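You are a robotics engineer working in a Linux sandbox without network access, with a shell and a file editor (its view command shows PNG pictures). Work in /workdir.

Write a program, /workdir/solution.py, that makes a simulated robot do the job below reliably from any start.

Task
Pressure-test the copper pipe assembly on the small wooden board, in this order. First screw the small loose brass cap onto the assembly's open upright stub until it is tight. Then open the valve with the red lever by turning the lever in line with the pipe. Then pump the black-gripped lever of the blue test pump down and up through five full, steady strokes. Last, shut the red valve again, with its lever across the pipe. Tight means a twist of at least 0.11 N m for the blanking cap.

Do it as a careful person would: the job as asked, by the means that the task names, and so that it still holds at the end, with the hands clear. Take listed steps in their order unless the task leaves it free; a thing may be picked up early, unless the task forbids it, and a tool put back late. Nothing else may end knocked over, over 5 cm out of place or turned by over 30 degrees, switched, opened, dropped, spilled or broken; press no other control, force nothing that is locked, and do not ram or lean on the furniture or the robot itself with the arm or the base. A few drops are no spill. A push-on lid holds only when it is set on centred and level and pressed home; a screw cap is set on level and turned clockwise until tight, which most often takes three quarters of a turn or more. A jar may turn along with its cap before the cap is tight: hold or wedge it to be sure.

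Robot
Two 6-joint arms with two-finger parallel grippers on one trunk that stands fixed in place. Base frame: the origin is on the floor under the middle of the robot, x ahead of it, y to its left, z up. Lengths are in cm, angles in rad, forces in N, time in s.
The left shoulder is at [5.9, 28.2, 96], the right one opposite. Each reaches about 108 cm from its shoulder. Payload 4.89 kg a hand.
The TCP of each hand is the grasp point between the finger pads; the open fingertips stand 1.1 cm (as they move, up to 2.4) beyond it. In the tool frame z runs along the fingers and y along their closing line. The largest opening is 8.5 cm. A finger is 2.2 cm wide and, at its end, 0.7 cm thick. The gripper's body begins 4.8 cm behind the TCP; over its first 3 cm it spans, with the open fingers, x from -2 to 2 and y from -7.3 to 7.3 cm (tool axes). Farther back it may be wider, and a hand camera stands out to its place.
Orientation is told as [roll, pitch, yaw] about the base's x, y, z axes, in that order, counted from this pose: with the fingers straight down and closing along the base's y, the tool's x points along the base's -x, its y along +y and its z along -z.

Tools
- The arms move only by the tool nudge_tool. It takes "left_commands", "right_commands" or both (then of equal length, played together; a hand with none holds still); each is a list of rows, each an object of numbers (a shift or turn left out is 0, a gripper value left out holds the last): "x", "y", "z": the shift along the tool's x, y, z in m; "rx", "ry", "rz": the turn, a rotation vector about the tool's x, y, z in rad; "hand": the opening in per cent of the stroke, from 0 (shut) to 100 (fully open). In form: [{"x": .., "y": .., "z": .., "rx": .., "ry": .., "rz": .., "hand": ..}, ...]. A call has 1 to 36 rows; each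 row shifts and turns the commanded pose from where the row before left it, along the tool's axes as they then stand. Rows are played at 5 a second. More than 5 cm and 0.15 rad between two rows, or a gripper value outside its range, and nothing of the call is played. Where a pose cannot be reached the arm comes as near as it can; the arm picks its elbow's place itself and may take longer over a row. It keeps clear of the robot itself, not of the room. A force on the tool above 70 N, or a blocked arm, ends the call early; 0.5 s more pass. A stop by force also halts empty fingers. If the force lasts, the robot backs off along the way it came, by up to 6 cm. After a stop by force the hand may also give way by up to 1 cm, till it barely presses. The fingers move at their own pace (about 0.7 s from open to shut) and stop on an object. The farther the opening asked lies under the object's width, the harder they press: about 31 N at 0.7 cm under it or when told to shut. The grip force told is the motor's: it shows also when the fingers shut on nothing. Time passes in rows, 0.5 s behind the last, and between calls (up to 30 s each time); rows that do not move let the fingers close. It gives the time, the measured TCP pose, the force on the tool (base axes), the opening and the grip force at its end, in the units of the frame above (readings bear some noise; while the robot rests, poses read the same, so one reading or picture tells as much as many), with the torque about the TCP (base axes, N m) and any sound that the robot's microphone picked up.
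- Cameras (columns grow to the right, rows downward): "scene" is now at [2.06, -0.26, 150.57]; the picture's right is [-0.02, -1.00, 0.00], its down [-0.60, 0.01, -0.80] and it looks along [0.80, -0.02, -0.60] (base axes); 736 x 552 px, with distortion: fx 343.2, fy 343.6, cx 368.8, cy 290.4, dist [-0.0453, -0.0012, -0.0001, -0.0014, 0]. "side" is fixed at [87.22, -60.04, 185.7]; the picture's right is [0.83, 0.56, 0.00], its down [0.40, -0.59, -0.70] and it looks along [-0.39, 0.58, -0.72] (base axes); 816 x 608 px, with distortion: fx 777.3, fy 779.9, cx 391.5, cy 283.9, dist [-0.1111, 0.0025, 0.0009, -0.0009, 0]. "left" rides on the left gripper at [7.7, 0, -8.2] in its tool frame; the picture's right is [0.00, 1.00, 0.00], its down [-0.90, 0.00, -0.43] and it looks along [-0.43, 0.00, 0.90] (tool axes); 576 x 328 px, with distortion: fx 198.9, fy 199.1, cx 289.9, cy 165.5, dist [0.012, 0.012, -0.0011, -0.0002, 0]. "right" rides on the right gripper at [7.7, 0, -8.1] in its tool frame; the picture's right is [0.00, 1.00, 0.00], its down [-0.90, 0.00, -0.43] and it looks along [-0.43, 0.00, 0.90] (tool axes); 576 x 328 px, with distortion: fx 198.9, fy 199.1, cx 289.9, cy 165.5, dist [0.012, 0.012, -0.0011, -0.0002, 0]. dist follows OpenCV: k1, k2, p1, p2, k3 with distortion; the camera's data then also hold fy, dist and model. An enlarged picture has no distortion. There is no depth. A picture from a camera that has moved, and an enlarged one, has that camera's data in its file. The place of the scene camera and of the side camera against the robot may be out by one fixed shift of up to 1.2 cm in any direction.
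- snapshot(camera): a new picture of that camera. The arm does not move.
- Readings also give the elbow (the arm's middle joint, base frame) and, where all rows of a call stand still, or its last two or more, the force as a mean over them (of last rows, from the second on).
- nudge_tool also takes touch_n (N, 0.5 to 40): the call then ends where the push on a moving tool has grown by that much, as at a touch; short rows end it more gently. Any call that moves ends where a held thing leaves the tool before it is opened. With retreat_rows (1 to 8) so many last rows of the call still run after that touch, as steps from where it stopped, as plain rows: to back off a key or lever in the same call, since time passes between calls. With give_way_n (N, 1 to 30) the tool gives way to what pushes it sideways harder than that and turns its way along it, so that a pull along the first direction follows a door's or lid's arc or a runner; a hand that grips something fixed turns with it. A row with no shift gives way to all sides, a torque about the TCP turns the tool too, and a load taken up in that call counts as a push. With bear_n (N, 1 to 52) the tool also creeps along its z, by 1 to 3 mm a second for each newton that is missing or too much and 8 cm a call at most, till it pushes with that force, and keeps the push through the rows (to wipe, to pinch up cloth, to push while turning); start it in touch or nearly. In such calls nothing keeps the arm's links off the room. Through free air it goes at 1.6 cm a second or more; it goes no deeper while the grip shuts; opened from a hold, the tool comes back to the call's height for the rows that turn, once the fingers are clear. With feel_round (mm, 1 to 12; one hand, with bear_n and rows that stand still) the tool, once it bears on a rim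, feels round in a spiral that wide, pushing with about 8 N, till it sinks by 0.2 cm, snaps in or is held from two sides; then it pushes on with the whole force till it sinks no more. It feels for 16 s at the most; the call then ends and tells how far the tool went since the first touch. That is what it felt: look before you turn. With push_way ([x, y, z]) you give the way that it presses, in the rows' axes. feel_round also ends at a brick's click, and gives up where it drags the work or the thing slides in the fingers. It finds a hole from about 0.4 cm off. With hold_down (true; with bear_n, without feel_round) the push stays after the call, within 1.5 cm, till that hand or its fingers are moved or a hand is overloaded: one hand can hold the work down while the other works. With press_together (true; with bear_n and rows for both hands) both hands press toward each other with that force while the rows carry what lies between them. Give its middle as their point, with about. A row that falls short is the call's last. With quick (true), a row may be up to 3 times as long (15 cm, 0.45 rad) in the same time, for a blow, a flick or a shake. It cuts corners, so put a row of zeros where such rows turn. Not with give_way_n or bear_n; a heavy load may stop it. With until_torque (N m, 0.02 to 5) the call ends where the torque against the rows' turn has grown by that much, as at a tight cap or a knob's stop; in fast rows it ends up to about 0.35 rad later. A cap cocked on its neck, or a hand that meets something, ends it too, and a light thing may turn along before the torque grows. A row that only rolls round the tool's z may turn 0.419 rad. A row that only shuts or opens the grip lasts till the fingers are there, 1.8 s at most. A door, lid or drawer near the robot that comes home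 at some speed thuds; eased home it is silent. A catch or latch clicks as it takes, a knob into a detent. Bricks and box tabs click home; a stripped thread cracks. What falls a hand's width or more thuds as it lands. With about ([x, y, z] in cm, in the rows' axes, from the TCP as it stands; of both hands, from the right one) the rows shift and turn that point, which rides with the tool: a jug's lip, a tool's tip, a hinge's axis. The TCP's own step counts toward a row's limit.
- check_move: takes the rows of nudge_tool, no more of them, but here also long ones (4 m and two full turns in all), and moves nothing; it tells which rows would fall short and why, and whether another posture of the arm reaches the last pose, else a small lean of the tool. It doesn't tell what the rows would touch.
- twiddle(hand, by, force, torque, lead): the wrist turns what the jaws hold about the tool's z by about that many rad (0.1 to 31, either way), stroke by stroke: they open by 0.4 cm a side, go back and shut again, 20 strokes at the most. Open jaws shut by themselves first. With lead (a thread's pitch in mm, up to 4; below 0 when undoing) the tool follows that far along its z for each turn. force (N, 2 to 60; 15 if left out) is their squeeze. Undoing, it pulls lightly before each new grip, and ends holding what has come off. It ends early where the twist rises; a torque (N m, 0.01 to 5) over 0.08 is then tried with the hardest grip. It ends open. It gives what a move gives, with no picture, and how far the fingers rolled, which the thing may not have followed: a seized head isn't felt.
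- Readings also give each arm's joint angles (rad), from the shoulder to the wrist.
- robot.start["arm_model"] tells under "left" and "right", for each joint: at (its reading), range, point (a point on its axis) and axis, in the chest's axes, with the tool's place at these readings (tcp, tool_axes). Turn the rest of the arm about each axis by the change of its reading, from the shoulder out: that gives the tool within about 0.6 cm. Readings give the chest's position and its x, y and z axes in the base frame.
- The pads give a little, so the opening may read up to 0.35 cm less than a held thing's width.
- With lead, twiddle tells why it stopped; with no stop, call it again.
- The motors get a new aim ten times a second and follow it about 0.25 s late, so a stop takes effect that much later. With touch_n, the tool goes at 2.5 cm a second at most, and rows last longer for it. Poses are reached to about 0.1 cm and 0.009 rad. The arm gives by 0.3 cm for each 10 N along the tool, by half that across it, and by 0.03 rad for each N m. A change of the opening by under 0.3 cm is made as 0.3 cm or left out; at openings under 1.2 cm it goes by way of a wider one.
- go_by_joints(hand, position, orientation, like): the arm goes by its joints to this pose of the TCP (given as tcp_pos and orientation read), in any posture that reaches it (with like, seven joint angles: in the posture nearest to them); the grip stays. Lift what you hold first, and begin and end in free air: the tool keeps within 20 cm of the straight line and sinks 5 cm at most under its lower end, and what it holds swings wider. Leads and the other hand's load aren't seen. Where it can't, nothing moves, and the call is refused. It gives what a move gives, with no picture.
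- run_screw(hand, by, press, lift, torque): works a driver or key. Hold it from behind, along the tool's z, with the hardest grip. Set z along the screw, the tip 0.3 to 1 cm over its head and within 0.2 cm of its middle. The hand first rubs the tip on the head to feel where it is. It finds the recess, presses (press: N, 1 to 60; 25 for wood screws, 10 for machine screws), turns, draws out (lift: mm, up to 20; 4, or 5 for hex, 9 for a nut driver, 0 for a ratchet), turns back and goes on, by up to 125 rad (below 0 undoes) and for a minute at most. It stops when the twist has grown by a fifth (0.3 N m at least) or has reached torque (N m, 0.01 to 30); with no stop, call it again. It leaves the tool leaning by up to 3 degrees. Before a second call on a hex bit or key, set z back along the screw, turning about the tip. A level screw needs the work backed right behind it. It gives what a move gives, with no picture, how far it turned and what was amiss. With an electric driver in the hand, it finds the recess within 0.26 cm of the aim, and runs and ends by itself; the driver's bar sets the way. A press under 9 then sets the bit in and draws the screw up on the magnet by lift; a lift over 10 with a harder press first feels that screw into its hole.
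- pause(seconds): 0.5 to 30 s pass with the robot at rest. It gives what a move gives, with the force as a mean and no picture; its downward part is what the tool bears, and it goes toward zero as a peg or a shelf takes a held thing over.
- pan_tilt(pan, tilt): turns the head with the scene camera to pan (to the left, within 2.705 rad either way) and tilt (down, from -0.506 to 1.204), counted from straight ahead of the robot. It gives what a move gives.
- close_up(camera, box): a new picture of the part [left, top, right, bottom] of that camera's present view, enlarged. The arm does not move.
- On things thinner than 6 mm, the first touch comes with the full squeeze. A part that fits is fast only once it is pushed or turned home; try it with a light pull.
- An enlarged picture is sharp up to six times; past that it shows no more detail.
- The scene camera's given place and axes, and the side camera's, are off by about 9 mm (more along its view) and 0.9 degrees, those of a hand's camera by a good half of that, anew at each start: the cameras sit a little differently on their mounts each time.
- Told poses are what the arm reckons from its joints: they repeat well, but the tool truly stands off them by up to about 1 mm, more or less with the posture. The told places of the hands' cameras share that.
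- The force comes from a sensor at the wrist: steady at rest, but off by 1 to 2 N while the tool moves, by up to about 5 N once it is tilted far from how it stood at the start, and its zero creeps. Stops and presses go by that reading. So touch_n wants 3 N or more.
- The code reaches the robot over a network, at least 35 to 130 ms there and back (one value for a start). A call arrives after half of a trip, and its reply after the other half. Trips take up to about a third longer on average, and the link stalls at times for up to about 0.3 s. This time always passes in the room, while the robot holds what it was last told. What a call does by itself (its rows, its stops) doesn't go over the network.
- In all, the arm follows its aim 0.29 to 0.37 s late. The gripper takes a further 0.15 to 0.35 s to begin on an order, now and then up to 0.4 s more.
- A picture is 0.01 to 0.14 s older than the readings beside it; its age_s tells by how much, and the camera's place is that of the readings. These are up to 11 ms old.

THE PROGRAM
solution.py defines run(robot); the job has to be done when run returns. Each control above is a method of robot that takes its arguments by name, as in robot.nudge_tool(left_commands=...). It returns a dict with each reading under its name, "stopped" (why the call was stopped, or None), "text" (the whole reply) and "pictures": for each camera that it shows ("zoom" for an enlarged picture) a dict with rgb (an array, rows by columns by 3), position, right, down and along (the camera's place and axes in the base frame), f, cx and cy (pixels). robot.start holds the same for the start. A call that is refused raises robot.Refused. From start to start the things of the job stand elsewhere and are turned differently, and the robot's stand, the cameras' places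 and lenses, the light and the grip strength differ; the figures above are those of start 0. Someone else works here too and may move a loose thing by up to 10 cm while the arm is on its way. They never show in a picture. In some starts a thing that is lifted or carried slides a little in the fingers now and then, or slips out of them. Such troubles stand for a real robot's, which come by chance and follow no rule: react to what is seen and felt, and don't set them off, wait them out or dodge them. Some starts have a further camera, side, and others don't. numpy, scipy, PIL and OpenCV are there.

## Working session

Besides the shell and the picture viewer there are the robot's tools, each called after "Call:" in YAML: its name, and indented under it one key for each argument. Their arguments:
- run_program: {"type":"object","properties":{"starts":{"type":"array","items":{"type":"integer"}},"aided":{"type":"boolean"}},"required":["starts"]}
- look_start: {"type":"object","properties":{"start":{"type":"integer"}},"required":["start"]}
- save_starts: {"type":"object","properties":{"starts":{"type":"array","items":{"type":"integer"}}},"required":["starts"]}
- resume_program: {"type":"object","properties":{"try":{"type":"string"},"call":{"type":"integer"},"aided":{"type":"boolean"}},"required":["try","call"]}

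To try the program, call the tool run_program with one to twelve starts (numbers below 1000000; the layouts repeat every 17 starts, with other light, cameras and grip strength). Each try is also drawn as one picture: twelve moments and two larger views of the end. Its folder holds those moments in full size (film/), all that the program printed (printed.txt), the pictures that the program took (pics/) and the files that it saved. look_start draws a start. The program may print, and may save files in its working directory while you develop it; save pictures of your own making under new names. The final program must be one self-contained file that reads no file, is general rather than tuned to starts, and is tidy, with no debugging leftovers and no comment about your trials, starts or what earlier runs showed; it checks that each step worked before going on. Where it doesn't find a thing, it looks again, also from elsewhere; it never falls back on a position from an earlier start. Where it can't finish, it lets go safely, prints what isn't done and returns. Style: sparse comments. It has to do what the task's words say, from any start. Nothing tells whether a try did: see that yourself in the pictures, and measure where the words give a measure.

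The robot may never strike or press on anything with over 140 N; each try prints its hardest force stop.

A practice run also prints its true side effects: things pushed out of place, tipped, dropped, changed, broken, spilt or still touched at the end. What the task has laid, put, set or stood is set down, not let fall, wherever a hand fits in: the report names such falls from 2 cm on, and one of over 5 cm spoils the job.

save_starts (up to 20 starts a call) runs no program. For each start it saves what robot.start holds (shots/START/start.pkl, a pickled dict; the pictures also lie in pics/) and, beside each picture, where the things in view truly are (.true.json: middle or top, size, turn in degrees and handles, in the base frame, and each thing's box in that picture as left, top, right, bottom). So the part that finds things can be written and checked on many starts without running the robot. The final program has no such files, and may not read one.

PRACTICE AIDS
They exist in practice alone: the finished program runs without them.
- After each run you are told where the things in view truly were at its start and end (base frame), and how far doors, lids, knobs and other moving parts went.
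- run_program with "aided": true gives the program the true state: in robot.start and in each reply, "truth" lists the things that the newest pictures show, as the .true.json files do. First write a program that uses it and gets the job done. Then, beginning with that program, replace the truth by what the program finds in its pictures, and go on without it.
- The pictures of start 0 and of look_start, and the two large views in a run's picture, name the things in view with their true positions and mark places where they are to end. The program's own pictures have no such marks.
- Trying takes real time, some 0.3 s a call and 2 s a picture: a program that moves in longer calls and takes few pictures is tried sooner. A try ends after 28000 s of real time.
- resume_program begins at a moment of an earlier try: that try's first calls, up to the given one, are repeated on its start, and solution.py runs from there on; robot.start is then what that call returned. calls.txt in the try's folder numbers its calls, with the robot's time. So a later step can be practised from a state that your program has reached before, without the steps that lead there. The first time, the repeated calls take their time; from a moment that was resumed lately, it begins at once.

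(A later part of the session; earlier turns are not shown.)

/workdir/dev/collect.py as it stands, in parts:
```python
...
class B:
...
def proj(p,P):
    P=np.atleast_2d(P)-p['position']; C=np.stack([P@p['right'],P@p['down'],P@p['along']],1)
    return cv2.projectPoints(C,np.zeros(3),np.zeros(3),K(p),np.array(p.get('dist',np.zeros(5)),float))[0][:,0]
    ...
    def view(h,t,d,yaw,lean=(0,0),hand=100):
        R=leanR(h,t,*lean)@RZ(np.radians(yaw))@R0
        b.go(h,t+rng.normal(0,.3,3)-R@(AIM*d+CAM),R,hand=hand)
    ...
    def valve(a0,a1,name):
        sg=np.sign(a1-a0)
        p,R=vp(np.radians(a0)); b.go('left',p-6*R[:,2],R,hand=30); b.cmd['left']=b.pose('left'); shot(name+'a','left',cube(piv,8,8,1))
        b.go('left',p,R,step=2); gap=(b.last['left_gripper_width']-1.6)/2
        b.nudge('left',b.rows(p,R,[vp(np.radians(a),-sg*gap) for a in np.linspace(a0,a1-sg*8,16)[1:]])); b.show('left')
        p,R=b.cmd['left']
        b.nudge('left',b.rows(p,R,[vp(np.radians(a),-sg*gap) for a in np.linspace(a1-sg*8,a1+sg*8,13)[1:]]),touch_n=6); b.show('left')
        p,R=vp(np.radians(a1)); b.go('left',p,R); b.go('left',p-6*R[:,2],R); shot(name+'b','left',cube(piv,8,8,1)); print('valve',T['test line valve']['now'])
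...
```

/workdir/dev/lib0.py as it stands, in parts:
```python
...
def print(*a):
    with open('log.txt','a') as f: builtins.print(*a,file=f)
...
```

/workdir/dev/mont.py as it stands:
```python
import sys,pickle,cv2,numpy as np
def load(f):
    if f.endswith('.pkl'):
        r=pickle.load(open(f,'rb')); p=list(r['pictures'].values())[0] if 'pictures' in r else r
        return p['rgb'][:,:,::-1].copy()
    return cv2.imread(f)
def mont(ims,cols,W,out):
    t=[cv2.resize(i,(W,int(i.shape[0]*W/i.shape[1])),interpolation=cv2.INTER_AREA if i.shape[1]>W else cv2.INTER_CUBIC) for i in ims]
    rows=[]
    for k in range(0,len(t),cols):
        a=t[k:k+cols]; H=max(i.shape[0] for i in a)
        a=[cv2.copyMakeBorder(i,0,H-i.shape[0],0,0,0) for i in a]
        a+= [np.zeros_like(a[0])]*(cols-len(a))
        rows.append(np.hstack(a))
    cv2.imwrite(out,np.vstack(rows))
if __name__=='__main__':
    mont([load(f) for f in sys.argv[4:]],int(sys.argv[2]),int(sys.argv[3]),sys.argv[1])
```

```bash
cd /workdir; cat > dev/p1_core.py <<'E'
"""Pressure-test the pipe assembly: cap the stub, open the red valve, pump five strokes, shut the valve.

Lengths are in cm and angles in rad. Things are found by colour and then measured by fitting the outlines of
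simple solids to the pictures; the same fit corrects the mounts of the hand cameras.
"""
import itertools

import cv2
import numpy as np
from scipy.spatial.transform import Rotation

deg = np.radians
UP = np.array([0.0, 0.0, 1.0])


# ---------------------------------------------------------------- geometry

def turn(x=0.0, y=0.0, z=0.0):
    return cv2.Rodrigues(np.array([x, y, z], float))[0]


def unit(v):
    return np.asarray(v, float) / np.linalg.norm(v)


def wrap(angle, period=2 * np.pi):
    return (angle + period / 2) % period - period / 2


def heading(v):
    return np.arctan2(v[1], v[0])


def level(angle):
    return np.array([np.cos(angle), np.sin(angle), 0.0])


def box(low, high):
    return np.array(list(itertools.product(*zip(low, high))), float)


def rounded_box(low, high, radius):
    ball = np.array([unit(d) for d in itertools.product((-1, 0, 1), repeat=3) if any(d)])
    core = box(np.add(low, radius), np.subtract(high, radius))
    return (core[:, None] + radius * ball).reshape(-1, 3)


def ring(radius, z, count=32, centre=(0.0, 0.0)):
    a = np.arange(count) * 2 * np.pi / count
    return np.column_stack([centre[0] + radius * np.cos(a), centre[1] + radius * np.sin(a), np.full(count, z)])


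# ---------------------------------------------------------------- pictures

def red(rgb):
    return rgb[..., 0] - 2 * rgb[..., 1] + rgb[..., 2]


def blue(rgb):
    return rgb[..., 2] - rgb[..., 0]


def dark(rgb):
    return -60 * np.log(rgb.max(-1) + 15)


class View:
    """A picture and its camera. mount is the camera's correction: a shift and a turn in its own axes."""

    def __init__(self, picture, mount):
        self.rgb = cv2.GaussianBlur(picture["rgb"].astype(np.float32), (0, 0), 0.8)
        self.told_origin = np.array(picture["position"], float)
        axes = np.column_stack([picture["right"], picture["down"], picture["along"]])
        self.told_axes = Rotation.from_matrix(axes).as_matrix()
        self.focal = np.array([picture["f"], picture.get("fy", picture["f"])])
        self.centre = np.array([picture["cx"], picture["cy"]])
        self.dist = np.array(picture.get("dist", np.zeros(5)), float)
        self.size = np.array(self.rgb.shape[1::-1])
        self.mount = mount

    def frame(self, mount=None):
        mount = self.mount if mount is None else mount
        return self.told_origin + self.told_axes @ mount[:3], self.told_axes @ turn(*mount[3:])

    def project(self, points, mount=None):
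        origin, axes = self.frame(mount)
        local = (points - origin) @ axes
        depth = np.maximum(local[..., 2], 1.0)
        x, y = local[..., 0] / depth, local[..., 1] / depth
        k1, k2, p1, p2, k3 = self.dist
        r2 = np.minimum(x * x + y * y, 4.0)
        gain = 1 + r2 * (k1 + r2 * (k2 + r2 * k3))
        u = x * gain + 2 * p1 * x * y + p2 * (r2 + 2 * x * x)
        v = y * gain + p1 * (r2 + 2 * y * y) + 2 * p2 * x * y
        return np.stack([u, v], -1) * self.focal + self.centre

    def ray(self, pixel):
        ideal = (np.asarray(pixel, float) - self.centre) / self.focal
        x, y = cv2.undistortPoints(ideal.reshape(1, 1, 2), np.eye(3), self.dist)[0, 0]
        return unit(self.frame()[1] @ [x, y, 1.0])

    def at_height(self, pixel, z):
        origin, ray = self.frame()[0], self.ray(pixel)
        return origin + ray * (z - origin[2]) / ray[2]

    def scale(self, point):
        """Pixels to the cm at a point."""
        origin, axes = self.frame()
        return self.focal[0] / max((point - origin) @ axes[:, 2], 1.0)

    def holds(self, pixels, margin=0):
        return np.all((pixels >= margin) & (pixels <= self.size - 1 - margin), -1)

    def sample(self, pixels, image=None):
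        flat = np.asarray(pixels, np.float32).reshape(len(pixels), -1, 2)
        image = self.rgb if image is None else image
        values = cv2.remap(image, flat, None, cv2.INTER_LINEAR, borderMode=cv2.BORDER_REPLICATE)
        return values.reshape(np.shape(pixels)[:-1] + image.shape[2:])


# ---------------------------------------------------------------- outline fitting
# A model maps its parameters to convex parts: (corners, cue). A cue is high inside the part; None means any edge.

def outline(view, corners, spacing):
    """Points along a convex part's outline: the two corners and the share between them, and the outward normal."""
    pixels = view.project(corners)
    first = cv2.convexHull(pixels.astype(np.float32), returnPoints=False)[:, 0]
    second = np.roll(first, -1)
    side = pixels[second] - pixels[first]
    length = np.linalg.norm(side, axis=1) + 1e-9
    ends = np.cumsum(length)
    marks = (np.arange(count := int(np.clip(ends[-1] / spacing, 12, 90))) + 0.5) * ends[-1] / count
    k = np.searchsorted(ends, marks)
    share = 1 - (ends[k] - marks) / length[k]
    normal = side[k, ::-1] * [1, -1] / length[k, None]
    return first[k], second[k], share[:, None], normal


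def find_edges(view, parts, reach):
    """For points on the parts' outlines, the best edge within reach (cm) across the outline."""
    found, base = [], 0
    for corners, cue in parts:
        scale = view.scale(corners.mean(0))
        first, second, share, normal = outline(view, corners, max(3.0, 0.15 * scale))
        pixels = view.project(corners[first] * (1 - share) + corners[second] * share)
        span = int(np.clip(reach * scale, 2, 60))
        steps = np.arange(-span - 2, span + 3)
        along = normal[:, None, None, ::-1] * [1, -1] * np.array([-1.5, 0, 1.5])[:, None]
        profile = view.sample(pixels[:, None, None] + normal[:, None, None] * steps[:, None, None] + along).mean(2)
        if cue is None:
            slope = np.linalg.norm(profile[:, 2:] - profile[:, :-2], axis=2)
        else:
            slope = np.maximum(cue(profile[:, :-2]) - cue(profile[:, 2:]), 0)
        before, middle, after = slope[:, :-2], slope[:, 1:-1], slope[:, 2:]
        peaks = np.where((middle >= before) & (middle >= after), middle, 0)
        best = np.argmax(np.sqrt(peaks) * np.exp(-0.7 * (steps[2:-2] / span) ** 2), 1)
        rows = np.arange(len(best))
        a, b, c = before[rows, best], peaks[rows, best], after[rows, best]
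        offset = steps[2:-2][best] + np.clip(0.5 * (a - c) / np.minimum(a - 2 * b + c, -1e-6), -0.5, 0.5)
        weight = np.clip((b - 3) / 6, 0, 1) * view.holds(pixels, 3)
        found.append((first + base, second + base, share, normal / scale, pixels + normal * offset[:, None],
                      weight, np.full(len(best), 1 / scale), np.full(len(best), len(found))))
        base += len(corners)
    return [np.concatenate(column) for column in zip(*found)]


def fit(model, guess, spread, views, reaches, calibrate=False):
    """Fit a model's outlines to the views. Returns its parameters and, by view and part, the share that matches.

    spread is how far each parameter may plausibly lie from the guess. With calibrate, the mount that the views
    share is corrected too.
    """
    count = len(guess)
    prior = np.concatenate([guess, np.zeros(6 * calibrate)])
    spread = np.concatenate([spread, [0.6, 0.6, 0.6, 0.012, 0.012, 0.012] * calibrate])
    x = np.concatenate([guess, views[0].mount if calibrate else []])

    def misses(x, edges):
        corners = np.vstack([part[0] for part in model(x[:count])])
        mount = x[count:] if calibrate else None
        return [np.sum((view.project(corners[i] * (1 - s) + corners[j] * s, mount) - target) * normal, 1)
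                for view, (i, j, s, normal, target, *_) in zip(views, edges)]

    for reach in reaches:
        edges = [find_edges(view, model(x[:count]), reach) for view in views]
        weight, pixel = (np.concatenate([e[k] for e in edges]) for k in (5, 6))
        width = np.maximum(reach / 3, pixel)
        miss = np.concatenate(misses(x, edges))
        slopes = np.column_stack([(np.concatenate(misses(x + 1e-3 * d, edges)) - miss) / 1e-3 for d in np.diag(spread)])
        step = np.zeros(len(x))
        for _ in range(5):
            trust = 0.2 * weight / (width ** 2 + (miss + slopes @ step) ** 2)
            normal = slopes.T @ (slopes * trust[:, None]) + np.eye(len(x))
            step = -np.linalg.solve(normal, slopes.T @ (trust * miss) + (x - prior) / spread)
        x = x + step * spread
        if calibrate:
            views[0].mount[:] = x[count:]
    match = [np.bincount(e[7], (np.abs(miss) < np.maximum(0.06, 1.2 * e[6])) * e[5]) / np.bincount(e[7])
             for e, miss in zip(edges, misses(x, edges))]
    return x[:count], np.array(match)
E
cat > dev/data.py <<'E'
import pickle,glob,os,numpy as np,cv2
RUNS=['/workdir/runs/009_start1','/workdir/runs/009_start4']+['/workdir/runs/010_start%d'%i for i in range(2,12)]
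def load(run,name):
    r=pickle.load(open(f'{run}/{name}.pkl','rb')); return list(r['pictures'].values())[0],r['T']
def draw(view,parts,scale=1,col=(0,255,0)):
    im=cv2.resize(view.rgb.clip(0,255).astype(np.uint8)[:,:,::-1],None,fx=scale,fy=scale,interpolation=cv2.INTER_CUBIC).copy()
    for part in parts:
        px=(view.project(part[0])+.5)*scale-.5
        h=cv2.convexHull(px.astype(np.float32))[:,0]
        cv2.polylines(im,[np.round(h*16).astype(np.int32)],True,col,1,cv2.LINE_AA,4)
    return im
E
cat > dev/t1.py <<'E'
from p1_core import *
from data import *
from mont import mont
np.set_printoptions(precision=3,suppress=True,linewidth=200)
def model(x,pose):
    L,a,hw,z0,z1,r, bx,by, sr,sz, b0,b1,c0,c1,bz=x
    lev=rounded_box((-L,-hw,z0),(a,hw,z1),r)
    parts=[(lev,red),(lev@turn(z=np.pi/2).T+[bx,by,0],blue),(ring(sr,11,centre=(0,21)),None),(np.vstack([ring(sr,11,centre=(0,21)),ring(sr,sz,centre=(0,21))]),None),(box((b0,c0,bz),(b1,c1,bz)),None)]
    return [(p+pose,c) for p,c in parts]
x0=np.array([7.5,-.3,.8,7.85,8.55,.2,-5,11,1.15,8.8,-8,6,-7,25,1.8]); res=[];ims=[]
for run in RUNS:
    m=np.zeros(6); V=[]
    for n in ('m0','m1','m2','m3','t0','t1','v0a'):
        p,T=load(run,n); V.append(View(p,m))
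    pose=np.array(T['test line valve']['pivot'])-[0,0,7.4]
    f=lambda x:model(x,pose)
    x,q=fit(lambda x:f(x)[:2],x0,np.full(15,1e-3),V,[1.5,1.5,1,.6,.4],True)
    sp=np.full(15,.3); sp[5]=.05
    x,q=fit(f,x0,sp,V,[.6,.5,.4,.3,.3,.2,.2,.15,.15],True)
    print(x,m[:3],np.degrees(m[3:]),q.mean(0)); res.append(x)
    if run==RUNS[3]: ims=[draw(v,f(x),1) for v in V[1:]]
print(np.median(res,0)); print(np.std(res,0))
mont(ims,3,576,'/workdir/pics/a.png')
E
cd dev; time python3 t1.py
```

```text
[ 7.732 -0.389  0.757  8.05   8.814  0.212 -5.068 10.981  1.2    8.533 -8.123  5.948 -6.881 24.882  1.916] [-0.359 -0.095 -0.545] [-0.41   0.717 -0.001] [0.644 0.714 0.728 0.715 0.346]
[ 7.667 -0.245  0.768  7.551  8.326  0.222 -4.916 11.019  1.178  8.479 -8.146  5.903 -7.006 25.037  1.788] [ 0.637 -0.266  0.354] [-0.903  0.2   -0.885] [0.617 0.589 0.709 0.709 0.325]
[ 7.75  -0.28   0.784  7.538  8.289  0.231 -4.969 11.081  1.18   8.494 -8.127  5.741 -6.95  24.994  1.966] [-0.017 -0.078 -0.398] [-0.718  0.523  0.563] [0.688 0.587 0.646 0.614 0.343]
[ 7.776 -0.444  0.743  8.125  8.902  0.198 -5.128 11.038  1.178  8.5   -8.043  6.141 -6.677 25.02   1.718] [0.289 0.28  0.292] [ 0.19   0.209 -0.411] [0.626 0.706 0.573 0.646 0.355]
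[ 7.699 -0.236  0.783  7.565  8.32   0.232 -4.928 11.035  1.182  8.48  -8.163  5.832 -6.989 24.997  1.848] [ 0.65  -0.254  0.331] [-0.88   0.172 -0.881] [0.657 0.584 0.731 0.689 0.336]
[ 7.757 -0.33   0.782  7.737  8.469  0.226 -5.014 11.065  1.19   8.506 -8.176  5.853 -7.052 24.995  1.85 ] [ 0.709  0.113 -0.95 ] [-0.157  0.567  0.145] [0.71  0.665 0.774 0.7   0.356]
[ 7.613 -0.266  0.771  8.053  8.789  0.221 -4.971 10.87   1.196  8.568 -8.024  6.243 -7.204 24.989  1.684] [-0.15   0.015  0.184] [-0.187  0.568 -0.438] [0.689 0.705 0.663 0.616 0.333]
[ 7.624 -0.201  0.785  7.88   8.607  0.234 -4.905 10.921  1.173  8.601 -8.212  6.19  -7.299 25.023  1.69 ] [-0.221  0.003 -0.028] [0.524 0.043 0.196] [0.699 0.714 0.625 0.596 0.356]
[ 7.626 -0.224  0.775  7.957  8.699  0.23  -4.944 10.917  1.177  8.579 -7.932  6.209 -6.778 25.009  1.695] [ 0.96   0.274 -0.203] [-0.735 -0.227 -0.716] [0.69  0.716 0.658 0.656 0.38 ]
[ 7.61  -0.185  0.759  7.504  8.292  0.216 -4.871 10.976  1.18   8.544 -8.243  5.883 -7.075 25.024  1.799] [ 0.106 -0.58  -0.53 ] [-0.189 -0.27   0.371] [0.641 0.621 0.741 0.703 0.346]
[ 7.553 -0.126  0.783  7.85   8.573  0.231 -4.847 10.851  1.176  8.607 -8.074  6.202 -7.308 25.033  1.697] [-0.074 -0.101 -0.823] [-0.415 -0.769 -0.339] [0.702 0.716 0.618 0.618 0.377]
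[ 7.779 -0.326  0.786  7.767  8.504  0.24  -5.035 11.079  1.178  8.478 -8.089  5.841 -7.096 24.981  1.926] [0.127 0.329 1.069] [-0.459  0.399  0.355] [0.658 0.706 0.728 0.675 0.359]
[ 7.683 -0.255  0.778  7.809  8.539  0.228 -4.956 11.     1.179  8.519 -8.125  5.925 -7.029 25.003  1.793]
[0.073 0.085 0.013 0.213 0.209 0.011 0.079 0.077 0.008 0.046 0.083 0.175 0.184 0.039 0.098]
real	0m6.782s
user	0m6.514s
sys	0m0.164s
```

View /workdir/pics/a.png

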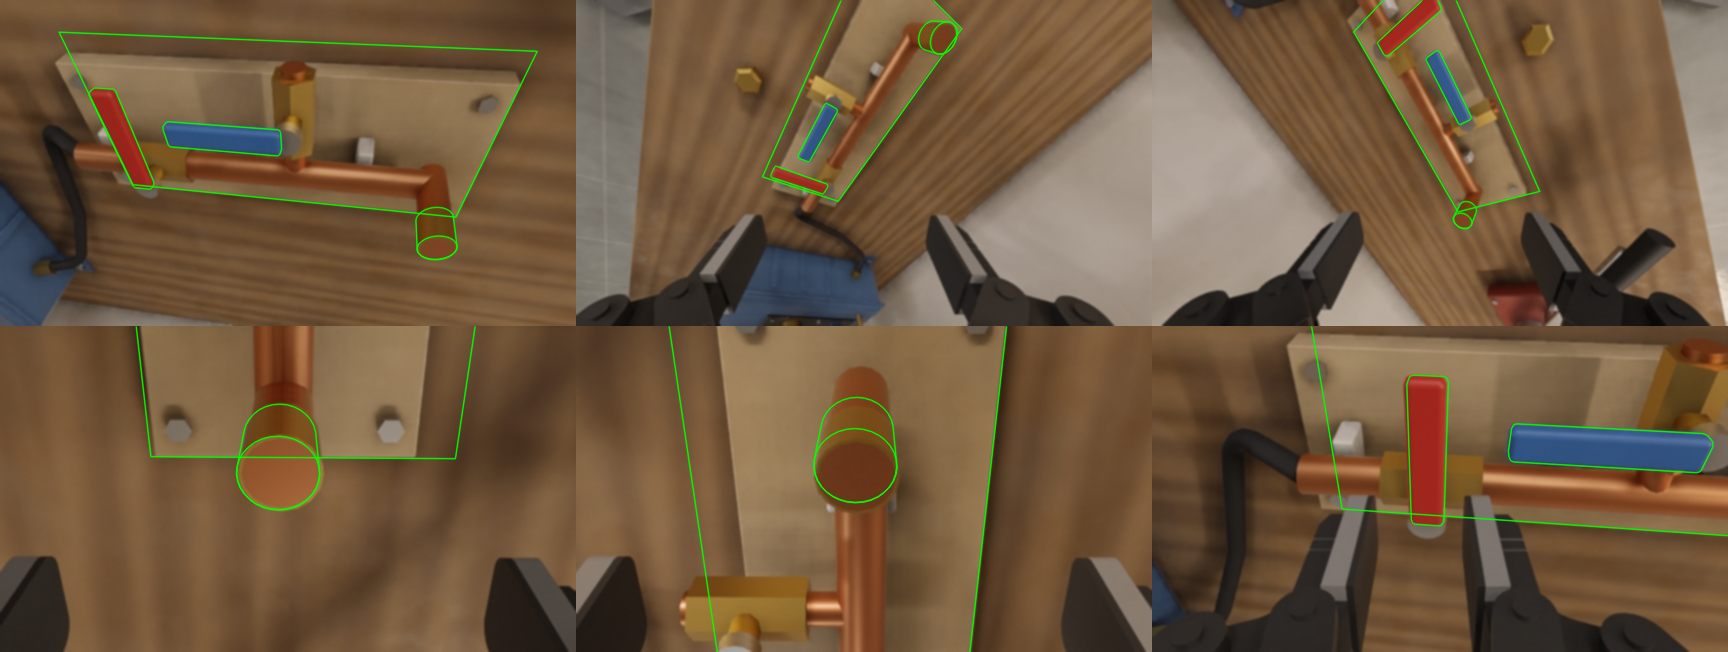

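```bash
cd /workdir; ls -la . dev runs | head -100; cat dev/p1_core.py
```

```text
.:
total 44
drwxr-xr-x  7 agent agent 4096 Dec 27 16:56 .
drwxr-xr-x 22 root  root  4096 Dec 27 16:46 ..
drwxr-xr-x  2 agent agent 4096 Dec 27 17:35 dev
drwxr-xr-x  2 agent agent 4096 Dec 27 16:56 pics
drwxr-xr-x 23 agent agent 4096 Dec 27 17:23 runs
drwxr-xr-x 19 agent agent 4096 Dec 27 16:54 shots
-rw-r--r--  1 agent agent 9412 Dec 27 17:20 solution.py
drwxr-xr-x  3 agent agent 4096 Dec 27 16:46 start0
-rw-r--r--  1 agent agent  590 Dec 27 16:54 summ.py

dev:
total 52
drwxr-xr-x 2 agent agent 4096 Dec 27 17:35 .
drwxr-xr-x 7 agent agent 4096 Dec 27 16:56 ..
-rw-r--r-- 1 agent agent 9412 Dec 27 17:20 collect.py
-rw-r--r-- 1 agent agent  662 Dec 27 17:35 data.py
-rw-r--r-- 1 agent agent  724 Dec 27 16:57 geo.py
-rw-r--r-- 1 agent agent 2713 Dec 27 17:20 lib0.py
-rw-r--r-- 1 agent agent  794 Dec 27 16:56 mont.py
-rw-r--r-- 1 agent agent 8751 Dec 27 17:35 p1_core.py
-rw-r--r-- 1 agent agent 1161 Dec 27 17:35 t1.py

runs:
total 92
drwxr-xr-x 23 agent agent 4096 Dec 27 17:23 .
drwxr-xr-x  7 agent agent 4096 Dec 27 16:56 ..
drwxr-xr-x  4 agent agent 4096 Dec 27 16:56 002_start0
drwxr-xr-x  4 agent agent 4096 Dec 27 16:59 003_start0
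drwxr-xr-x  4 agent agent 4096 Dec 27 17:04 004_start0
drwxr-xr-x  4 agent agent 4096 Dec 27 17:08 005_start0
drwxr-xr-x  4 agent agent 4096 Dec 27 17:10 006_start0
drwxr-xr-x  4 agent agent 4096 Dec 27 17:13 007_start1
drwxr-xr-x  4 agent agent 4096 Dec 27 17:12 007_start2
drwxr-xr-x  4 agent agent 4096 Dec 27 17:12 007_start4
drwxr-xr-x  4 agent agent 4096 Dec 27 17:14 008_start1
drwxr-xr-x  4 agent agent 4096 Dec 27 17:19 009_start1
drwxr-xr-x  4 agent agent 4096 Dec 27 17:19 009_start4
drwxr-xr-x  4 agent agent 4096 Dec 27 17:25 010_start10
drwxr-xr-x  4 agent agent 4096 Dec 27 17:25 010_start11
drwxr-xr-x  4 agent agent 4096 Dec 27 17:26 010_start2
drwxr-xr-x  4 agent agent 4096 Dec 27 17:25 010_start3
drwxr-xr-x  4 agent agent 4096 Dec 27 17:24 010_start4
drwxr-xr-x  4 agent agent 4096 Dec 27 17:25 010_start5
drwxr-xr-x  4 agent agent 4096 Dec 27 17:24 010_start6
drwxr-xr-x  4 agent agent 4096 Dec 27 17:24 010_start7
drwxr-xr-x  4 agent agent 4096 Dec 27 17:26 010_start8
drwxr-xr-x  4 agent agent 4096 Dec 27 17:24 010_start9
"""Pressure-test the pipe assembly: cap the stub, open the red valve, pump five strokes, shut the valve.

Lengths are in cm and angles in rad. Things are found by colour and then measured by fitting the outlines of
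simple solids to the pictures; the same fit corrects the mounts of the hand cameras.
"""
import itertools

import cv2
import numpy as np
from scipy.spatial.transform import Rotation

deg = np.radians
UP = np.array([0.0, 0.0, 1.0])


# ---------------------------------------------------------------- geometry

def turn(x=0.0, y=0.0, z=0.0):
    return cv2.Rodrigues(np.array([x, y, z], float))[0]


def unit(v):
    return np.asarray(v, float) / np.linalg.norm(v)


def wrap(angle, period=2 * np.pi):
    return (angle + period / 2) % period - period / 2


def heading(v):
    return np.arctan2(v[1], v[0])


def level(angle):
    return np.array([np.cos(angle), np.sin(angle), 0.0])


def box(low, high):
    return np.array(list(itertools.product(*zip(low, high))), float)


def rounded_box(low, high, radius):
    ball = np.array([unit(d) for d in itertools.product((-1, 0, 1), repeat=3) if any(d)])
    core = box(np.add(low, radius), np.subtract(high, radius))
    return (core[:, None] + radius * ball).reshape(-1, 3)


def ring(radius, z, count=32, centre=(0.0, 0.0)):
    a = np.arange(count) * 2 * np.pi / count
    return np.column_stack([centre[0] + radius * np.cos(a), centre[1] + radius * np.sin(a), np.full(count, z)])


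# ---------------------------------------------------------------- pictures

def red(rgb):
    return rgb[..., 0] - 2 * rgb[..., 1] + rgb[..., 2]


def blue(rgb):
    return rgb[..., 2] - rgb[..., 0]


def dark(rgb):
    return -60 * np.log(rgb.max(-1) + 15)


class View:
    """A picture and its camera. mount is the camera's correction: a shift and a turn in its own axes."""

    def __init__(self, picture, mount):
        self.rgb = cv2.GaussianBlur(picture["rgb"].astype(np.float32), (0, 0), 0.8)
        self.told_origin = np.array(picture["position"], float)
        axes = np.column_stack([picture["right"], picture["down"], picture["along"]])
        self.told_axes = Rotation.from_matrix(axes).as_matrix()
        self.focal = np.array([picture["f"], picture.get("fy", picture["f"])])
        self.centre = np.array([picture["cx"], picture["cy"]])
        self.dist = np.array(picture.get("dist", np.zeros(5)), float)
        self.size = np.array(self.rgb.shape[1::-1])
        self.mount = mount

    def frame(self, mount=None):
        mount = self.mount if mount is None else mount
        return self.told_origin + self.told_axes @ mount[:3], self.told_axes @ turn(*mount[3:])

    def project(self, points, mount=None):
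        origin, axes = self.frame(mount)
        local = (points - origin) @ axes
        depth = np.maximum(local[..., 2], 1.0)
        x, y = local[..., 0] / depth, local[..., 1] / depth
        k1, k2, p1, p2, k3 = self.dist
        r2 = np.minimum(x * x + y * y, 4.0)
        gain = 1 + r2 * (k1 + r2 * (k2 + r2 * k3))
        u = x * gain + 2 * p1 * x * y + p2 * (r2 + 2 * x * x)
        v = y * gain + p1 * (r2 + 2 * y * y) + 2 * p2 * x * y
        return np.stack([u, v], -1) * self.focal + self.centre

    def ray(self, pixel):
        ideal = (np.asarray(pixel, float) - self.centre) / self.focal
        x, y = cv2.undistortPoints(ideal.reshape(1, 1, 2), np.eye(3), self.dist)[0, 0]
        return unit(self.frame()[1] @ [x, y, 1.0])

    def at_height(self, pixel, z):
        origin, ray = self.frame()[0], self.ray(pixel)
        return origin + ray * (z - origin[2]) / ray[2]

    def scale(self, point):
        """Pixels to the cm at a point."""
        origin, axes = self.frame()
        return self.focal[0] / max((point - origin) @ axes[:, 2], 1.0)

    def holds(self, pixels, margin=0):
        return np.all((pixels >= margin) & (pixels <= self.size - 1 - margin), -1)

    def sample(self, pixels, image=None):
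        flat = np.asarray(pixels, np.float32).reshape(len(pixels), -1, 2)
        image = self.rgb if image is None else image
        values = cv2.remap(image, flat, None, cv2.INTER_LINEAR, borderMode=cv2.BORDER_REPLICATE)
        return values.reshape(np.shape(pixels)[:-1] + image.shape[2:])


# ---------------------------------------------------------------- outline fitting
# A model maps its parameters to convex parts: (corners, cue). A cue is high inside the part; None means any edge.

def outline(view, corners, spacing):
    """Points along a convex part's outline: the two corners and the share between them, and the outward normal."""
    pixels = view.project(corners)
    first = cv2.convexHull(pixels.astype(np.float32), returnPoints=False)[:, 0]
    second = np.roll(first, -1)
    side = pixels[second] - pixels[first]
    length = np.linalg.norm(side, axis=1) + 1e-9
    ends = np.cumsum(length)
    marks = (np.arange(count := int(np.clip(ends[-1] / spacing, 12, 90))) + 0.5) * ends[-1] / count
    k = np.searchsorted(ends, marks)
    share = 1 - (ends[k] - marks) / length[k]
    normal = side[k, ::-1] * [1, -1] / length[k, None]
    return first[k], second[k], share[:, None], normal


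def find_edges(view, parts, reach):
    """For points on the parts' outlines, the best edge within reach (cm) across the outline."""
    found, base = [], 0
    for corners, cue in parts:
        scale = view.scale(corners.mean(0))
        first, second, share, normal = outline(view, corners, max(3.0, 0.15 * scale))
        pixels = view.project(corners[first] * (1 - share) + corners[second] * share)
        span = int(np.clip(reach * scale, 2, 60))
        steps = np.arange(-span - 2, span + 3)
        along = normal[:, None, None, ::-1] * [1, -1] * np.array([-1.5, 0, 1.5])[:, None]
        profile = view.sample(pixels[:, None, None] + normal[:, None, None] * steps[:, None, None] + along).mean(2)
        if cue is None:
            slope = np.linalg.norm(profile[:, 2:] - profile[:, :-2], axis=2)
        else:
            slope = np.maximum(cue(profile[:, :-2]) - cue(profile[:, 2:]), 0)
        before, middle, after = slope[:, :-2], slope[:, 1:-1], slope[:, 2:]
        peaks = np.where((middle >= before) & (middle >= after), middle, 0)
        best = np.argmax(np.sqrt(peaks) * np.exp(-0.7 * (steps[2:-2] / span) ** 2), 1)
        rows = np.arange(len(best))
        a, b, c = before[rows, best], peaks[rows, best], after[rows, best]
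        offset = steps[2:-2][best] + np.clip(0.5 * (a - c) / np.minimum(a - 2 * b + c, -1e-6), -0.5, 0.5)
        weight = np.clip((b - 3) / 6, 0, 1) * view.holds(pixels, 3)
        found.append((first + base, second + base, share, normal / scale, pixels + normal * offset[:, None],
                      weight, np.full(len(best), 1 / scale), np.full(len(best), len(found))))
        base += len(corners)
    return [np.concatenate(column) for column in zip(*found)]


def fit(model, guess, spread, views, reaches, calibrate=False):
    """Fit a model's outlines to the views. Returns its parameters and, by view and part, the share that matches.

    spread is how far each parameter may plausibly lie from the guess. With calibrate, the mount that the views
    share is corrected too.
    """
    count = len(guess)
    prior = np.concatenate([guess, np.zeros(6 * calibrate)])
    spread = np.concatenate([spread, [0.6, 0.6, 0.6, 0.012, 0.012, 0.012] * calibrate])
    x = np.concatenate([guess, views[0].mount if calibrate else []])

    def misses(x, edges):
        corners = np.vstack([part[0] for part in model(x[:count])])
        mount = x[count:] if calibrate else None
        return [np.sum((view.project(corners[i] * (1 - s) + corners[j] * s, mount) - target) * normal, 1)
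                for view, (i, j, s, normal, target, *_) in zip(views, edges)]

    for reach in reaches:
        edges = [find_edges(view, model(x[:count]), reach) for view in views]
        weight, pixel = (np.concatenate([e[k] for e in edges]) for k in (5, 6))
        width = np.maximum(reach / 3, pixel)
        miss = np.concatenate(misses(x, edges))
        slopes = np.column_stack([(np.concatenate(misses(x + 1e-3 * d, edges)) - miss) / 1e-3 for d in np.diag(spread)])
        step = np.zeros(len(x))
        for _ in range(5):
            trust = 0.2 * weight / (width ** 2 + (miss + slopes @ step) ** 2)
            normal = slopes.T @ (slopes * trust[:, None]) + np.eye(len(x))
            step = -np.linalg.solve(normal, slopes.T @ (trust * miss) + (x - prior) / spread)
        x = x + step * spread
        if calibrate:
            views[0].mount[:] = x[count:]
    match = [np.bincount(e[7], (np.abs(miss) < np.maximum(0.06, 1.2 * e[6])) * e[5]) / np.bincount(e[7])
             for e, miss in zip(edges, misses(x, edges))]
    return x[:count], np.array(match)
```

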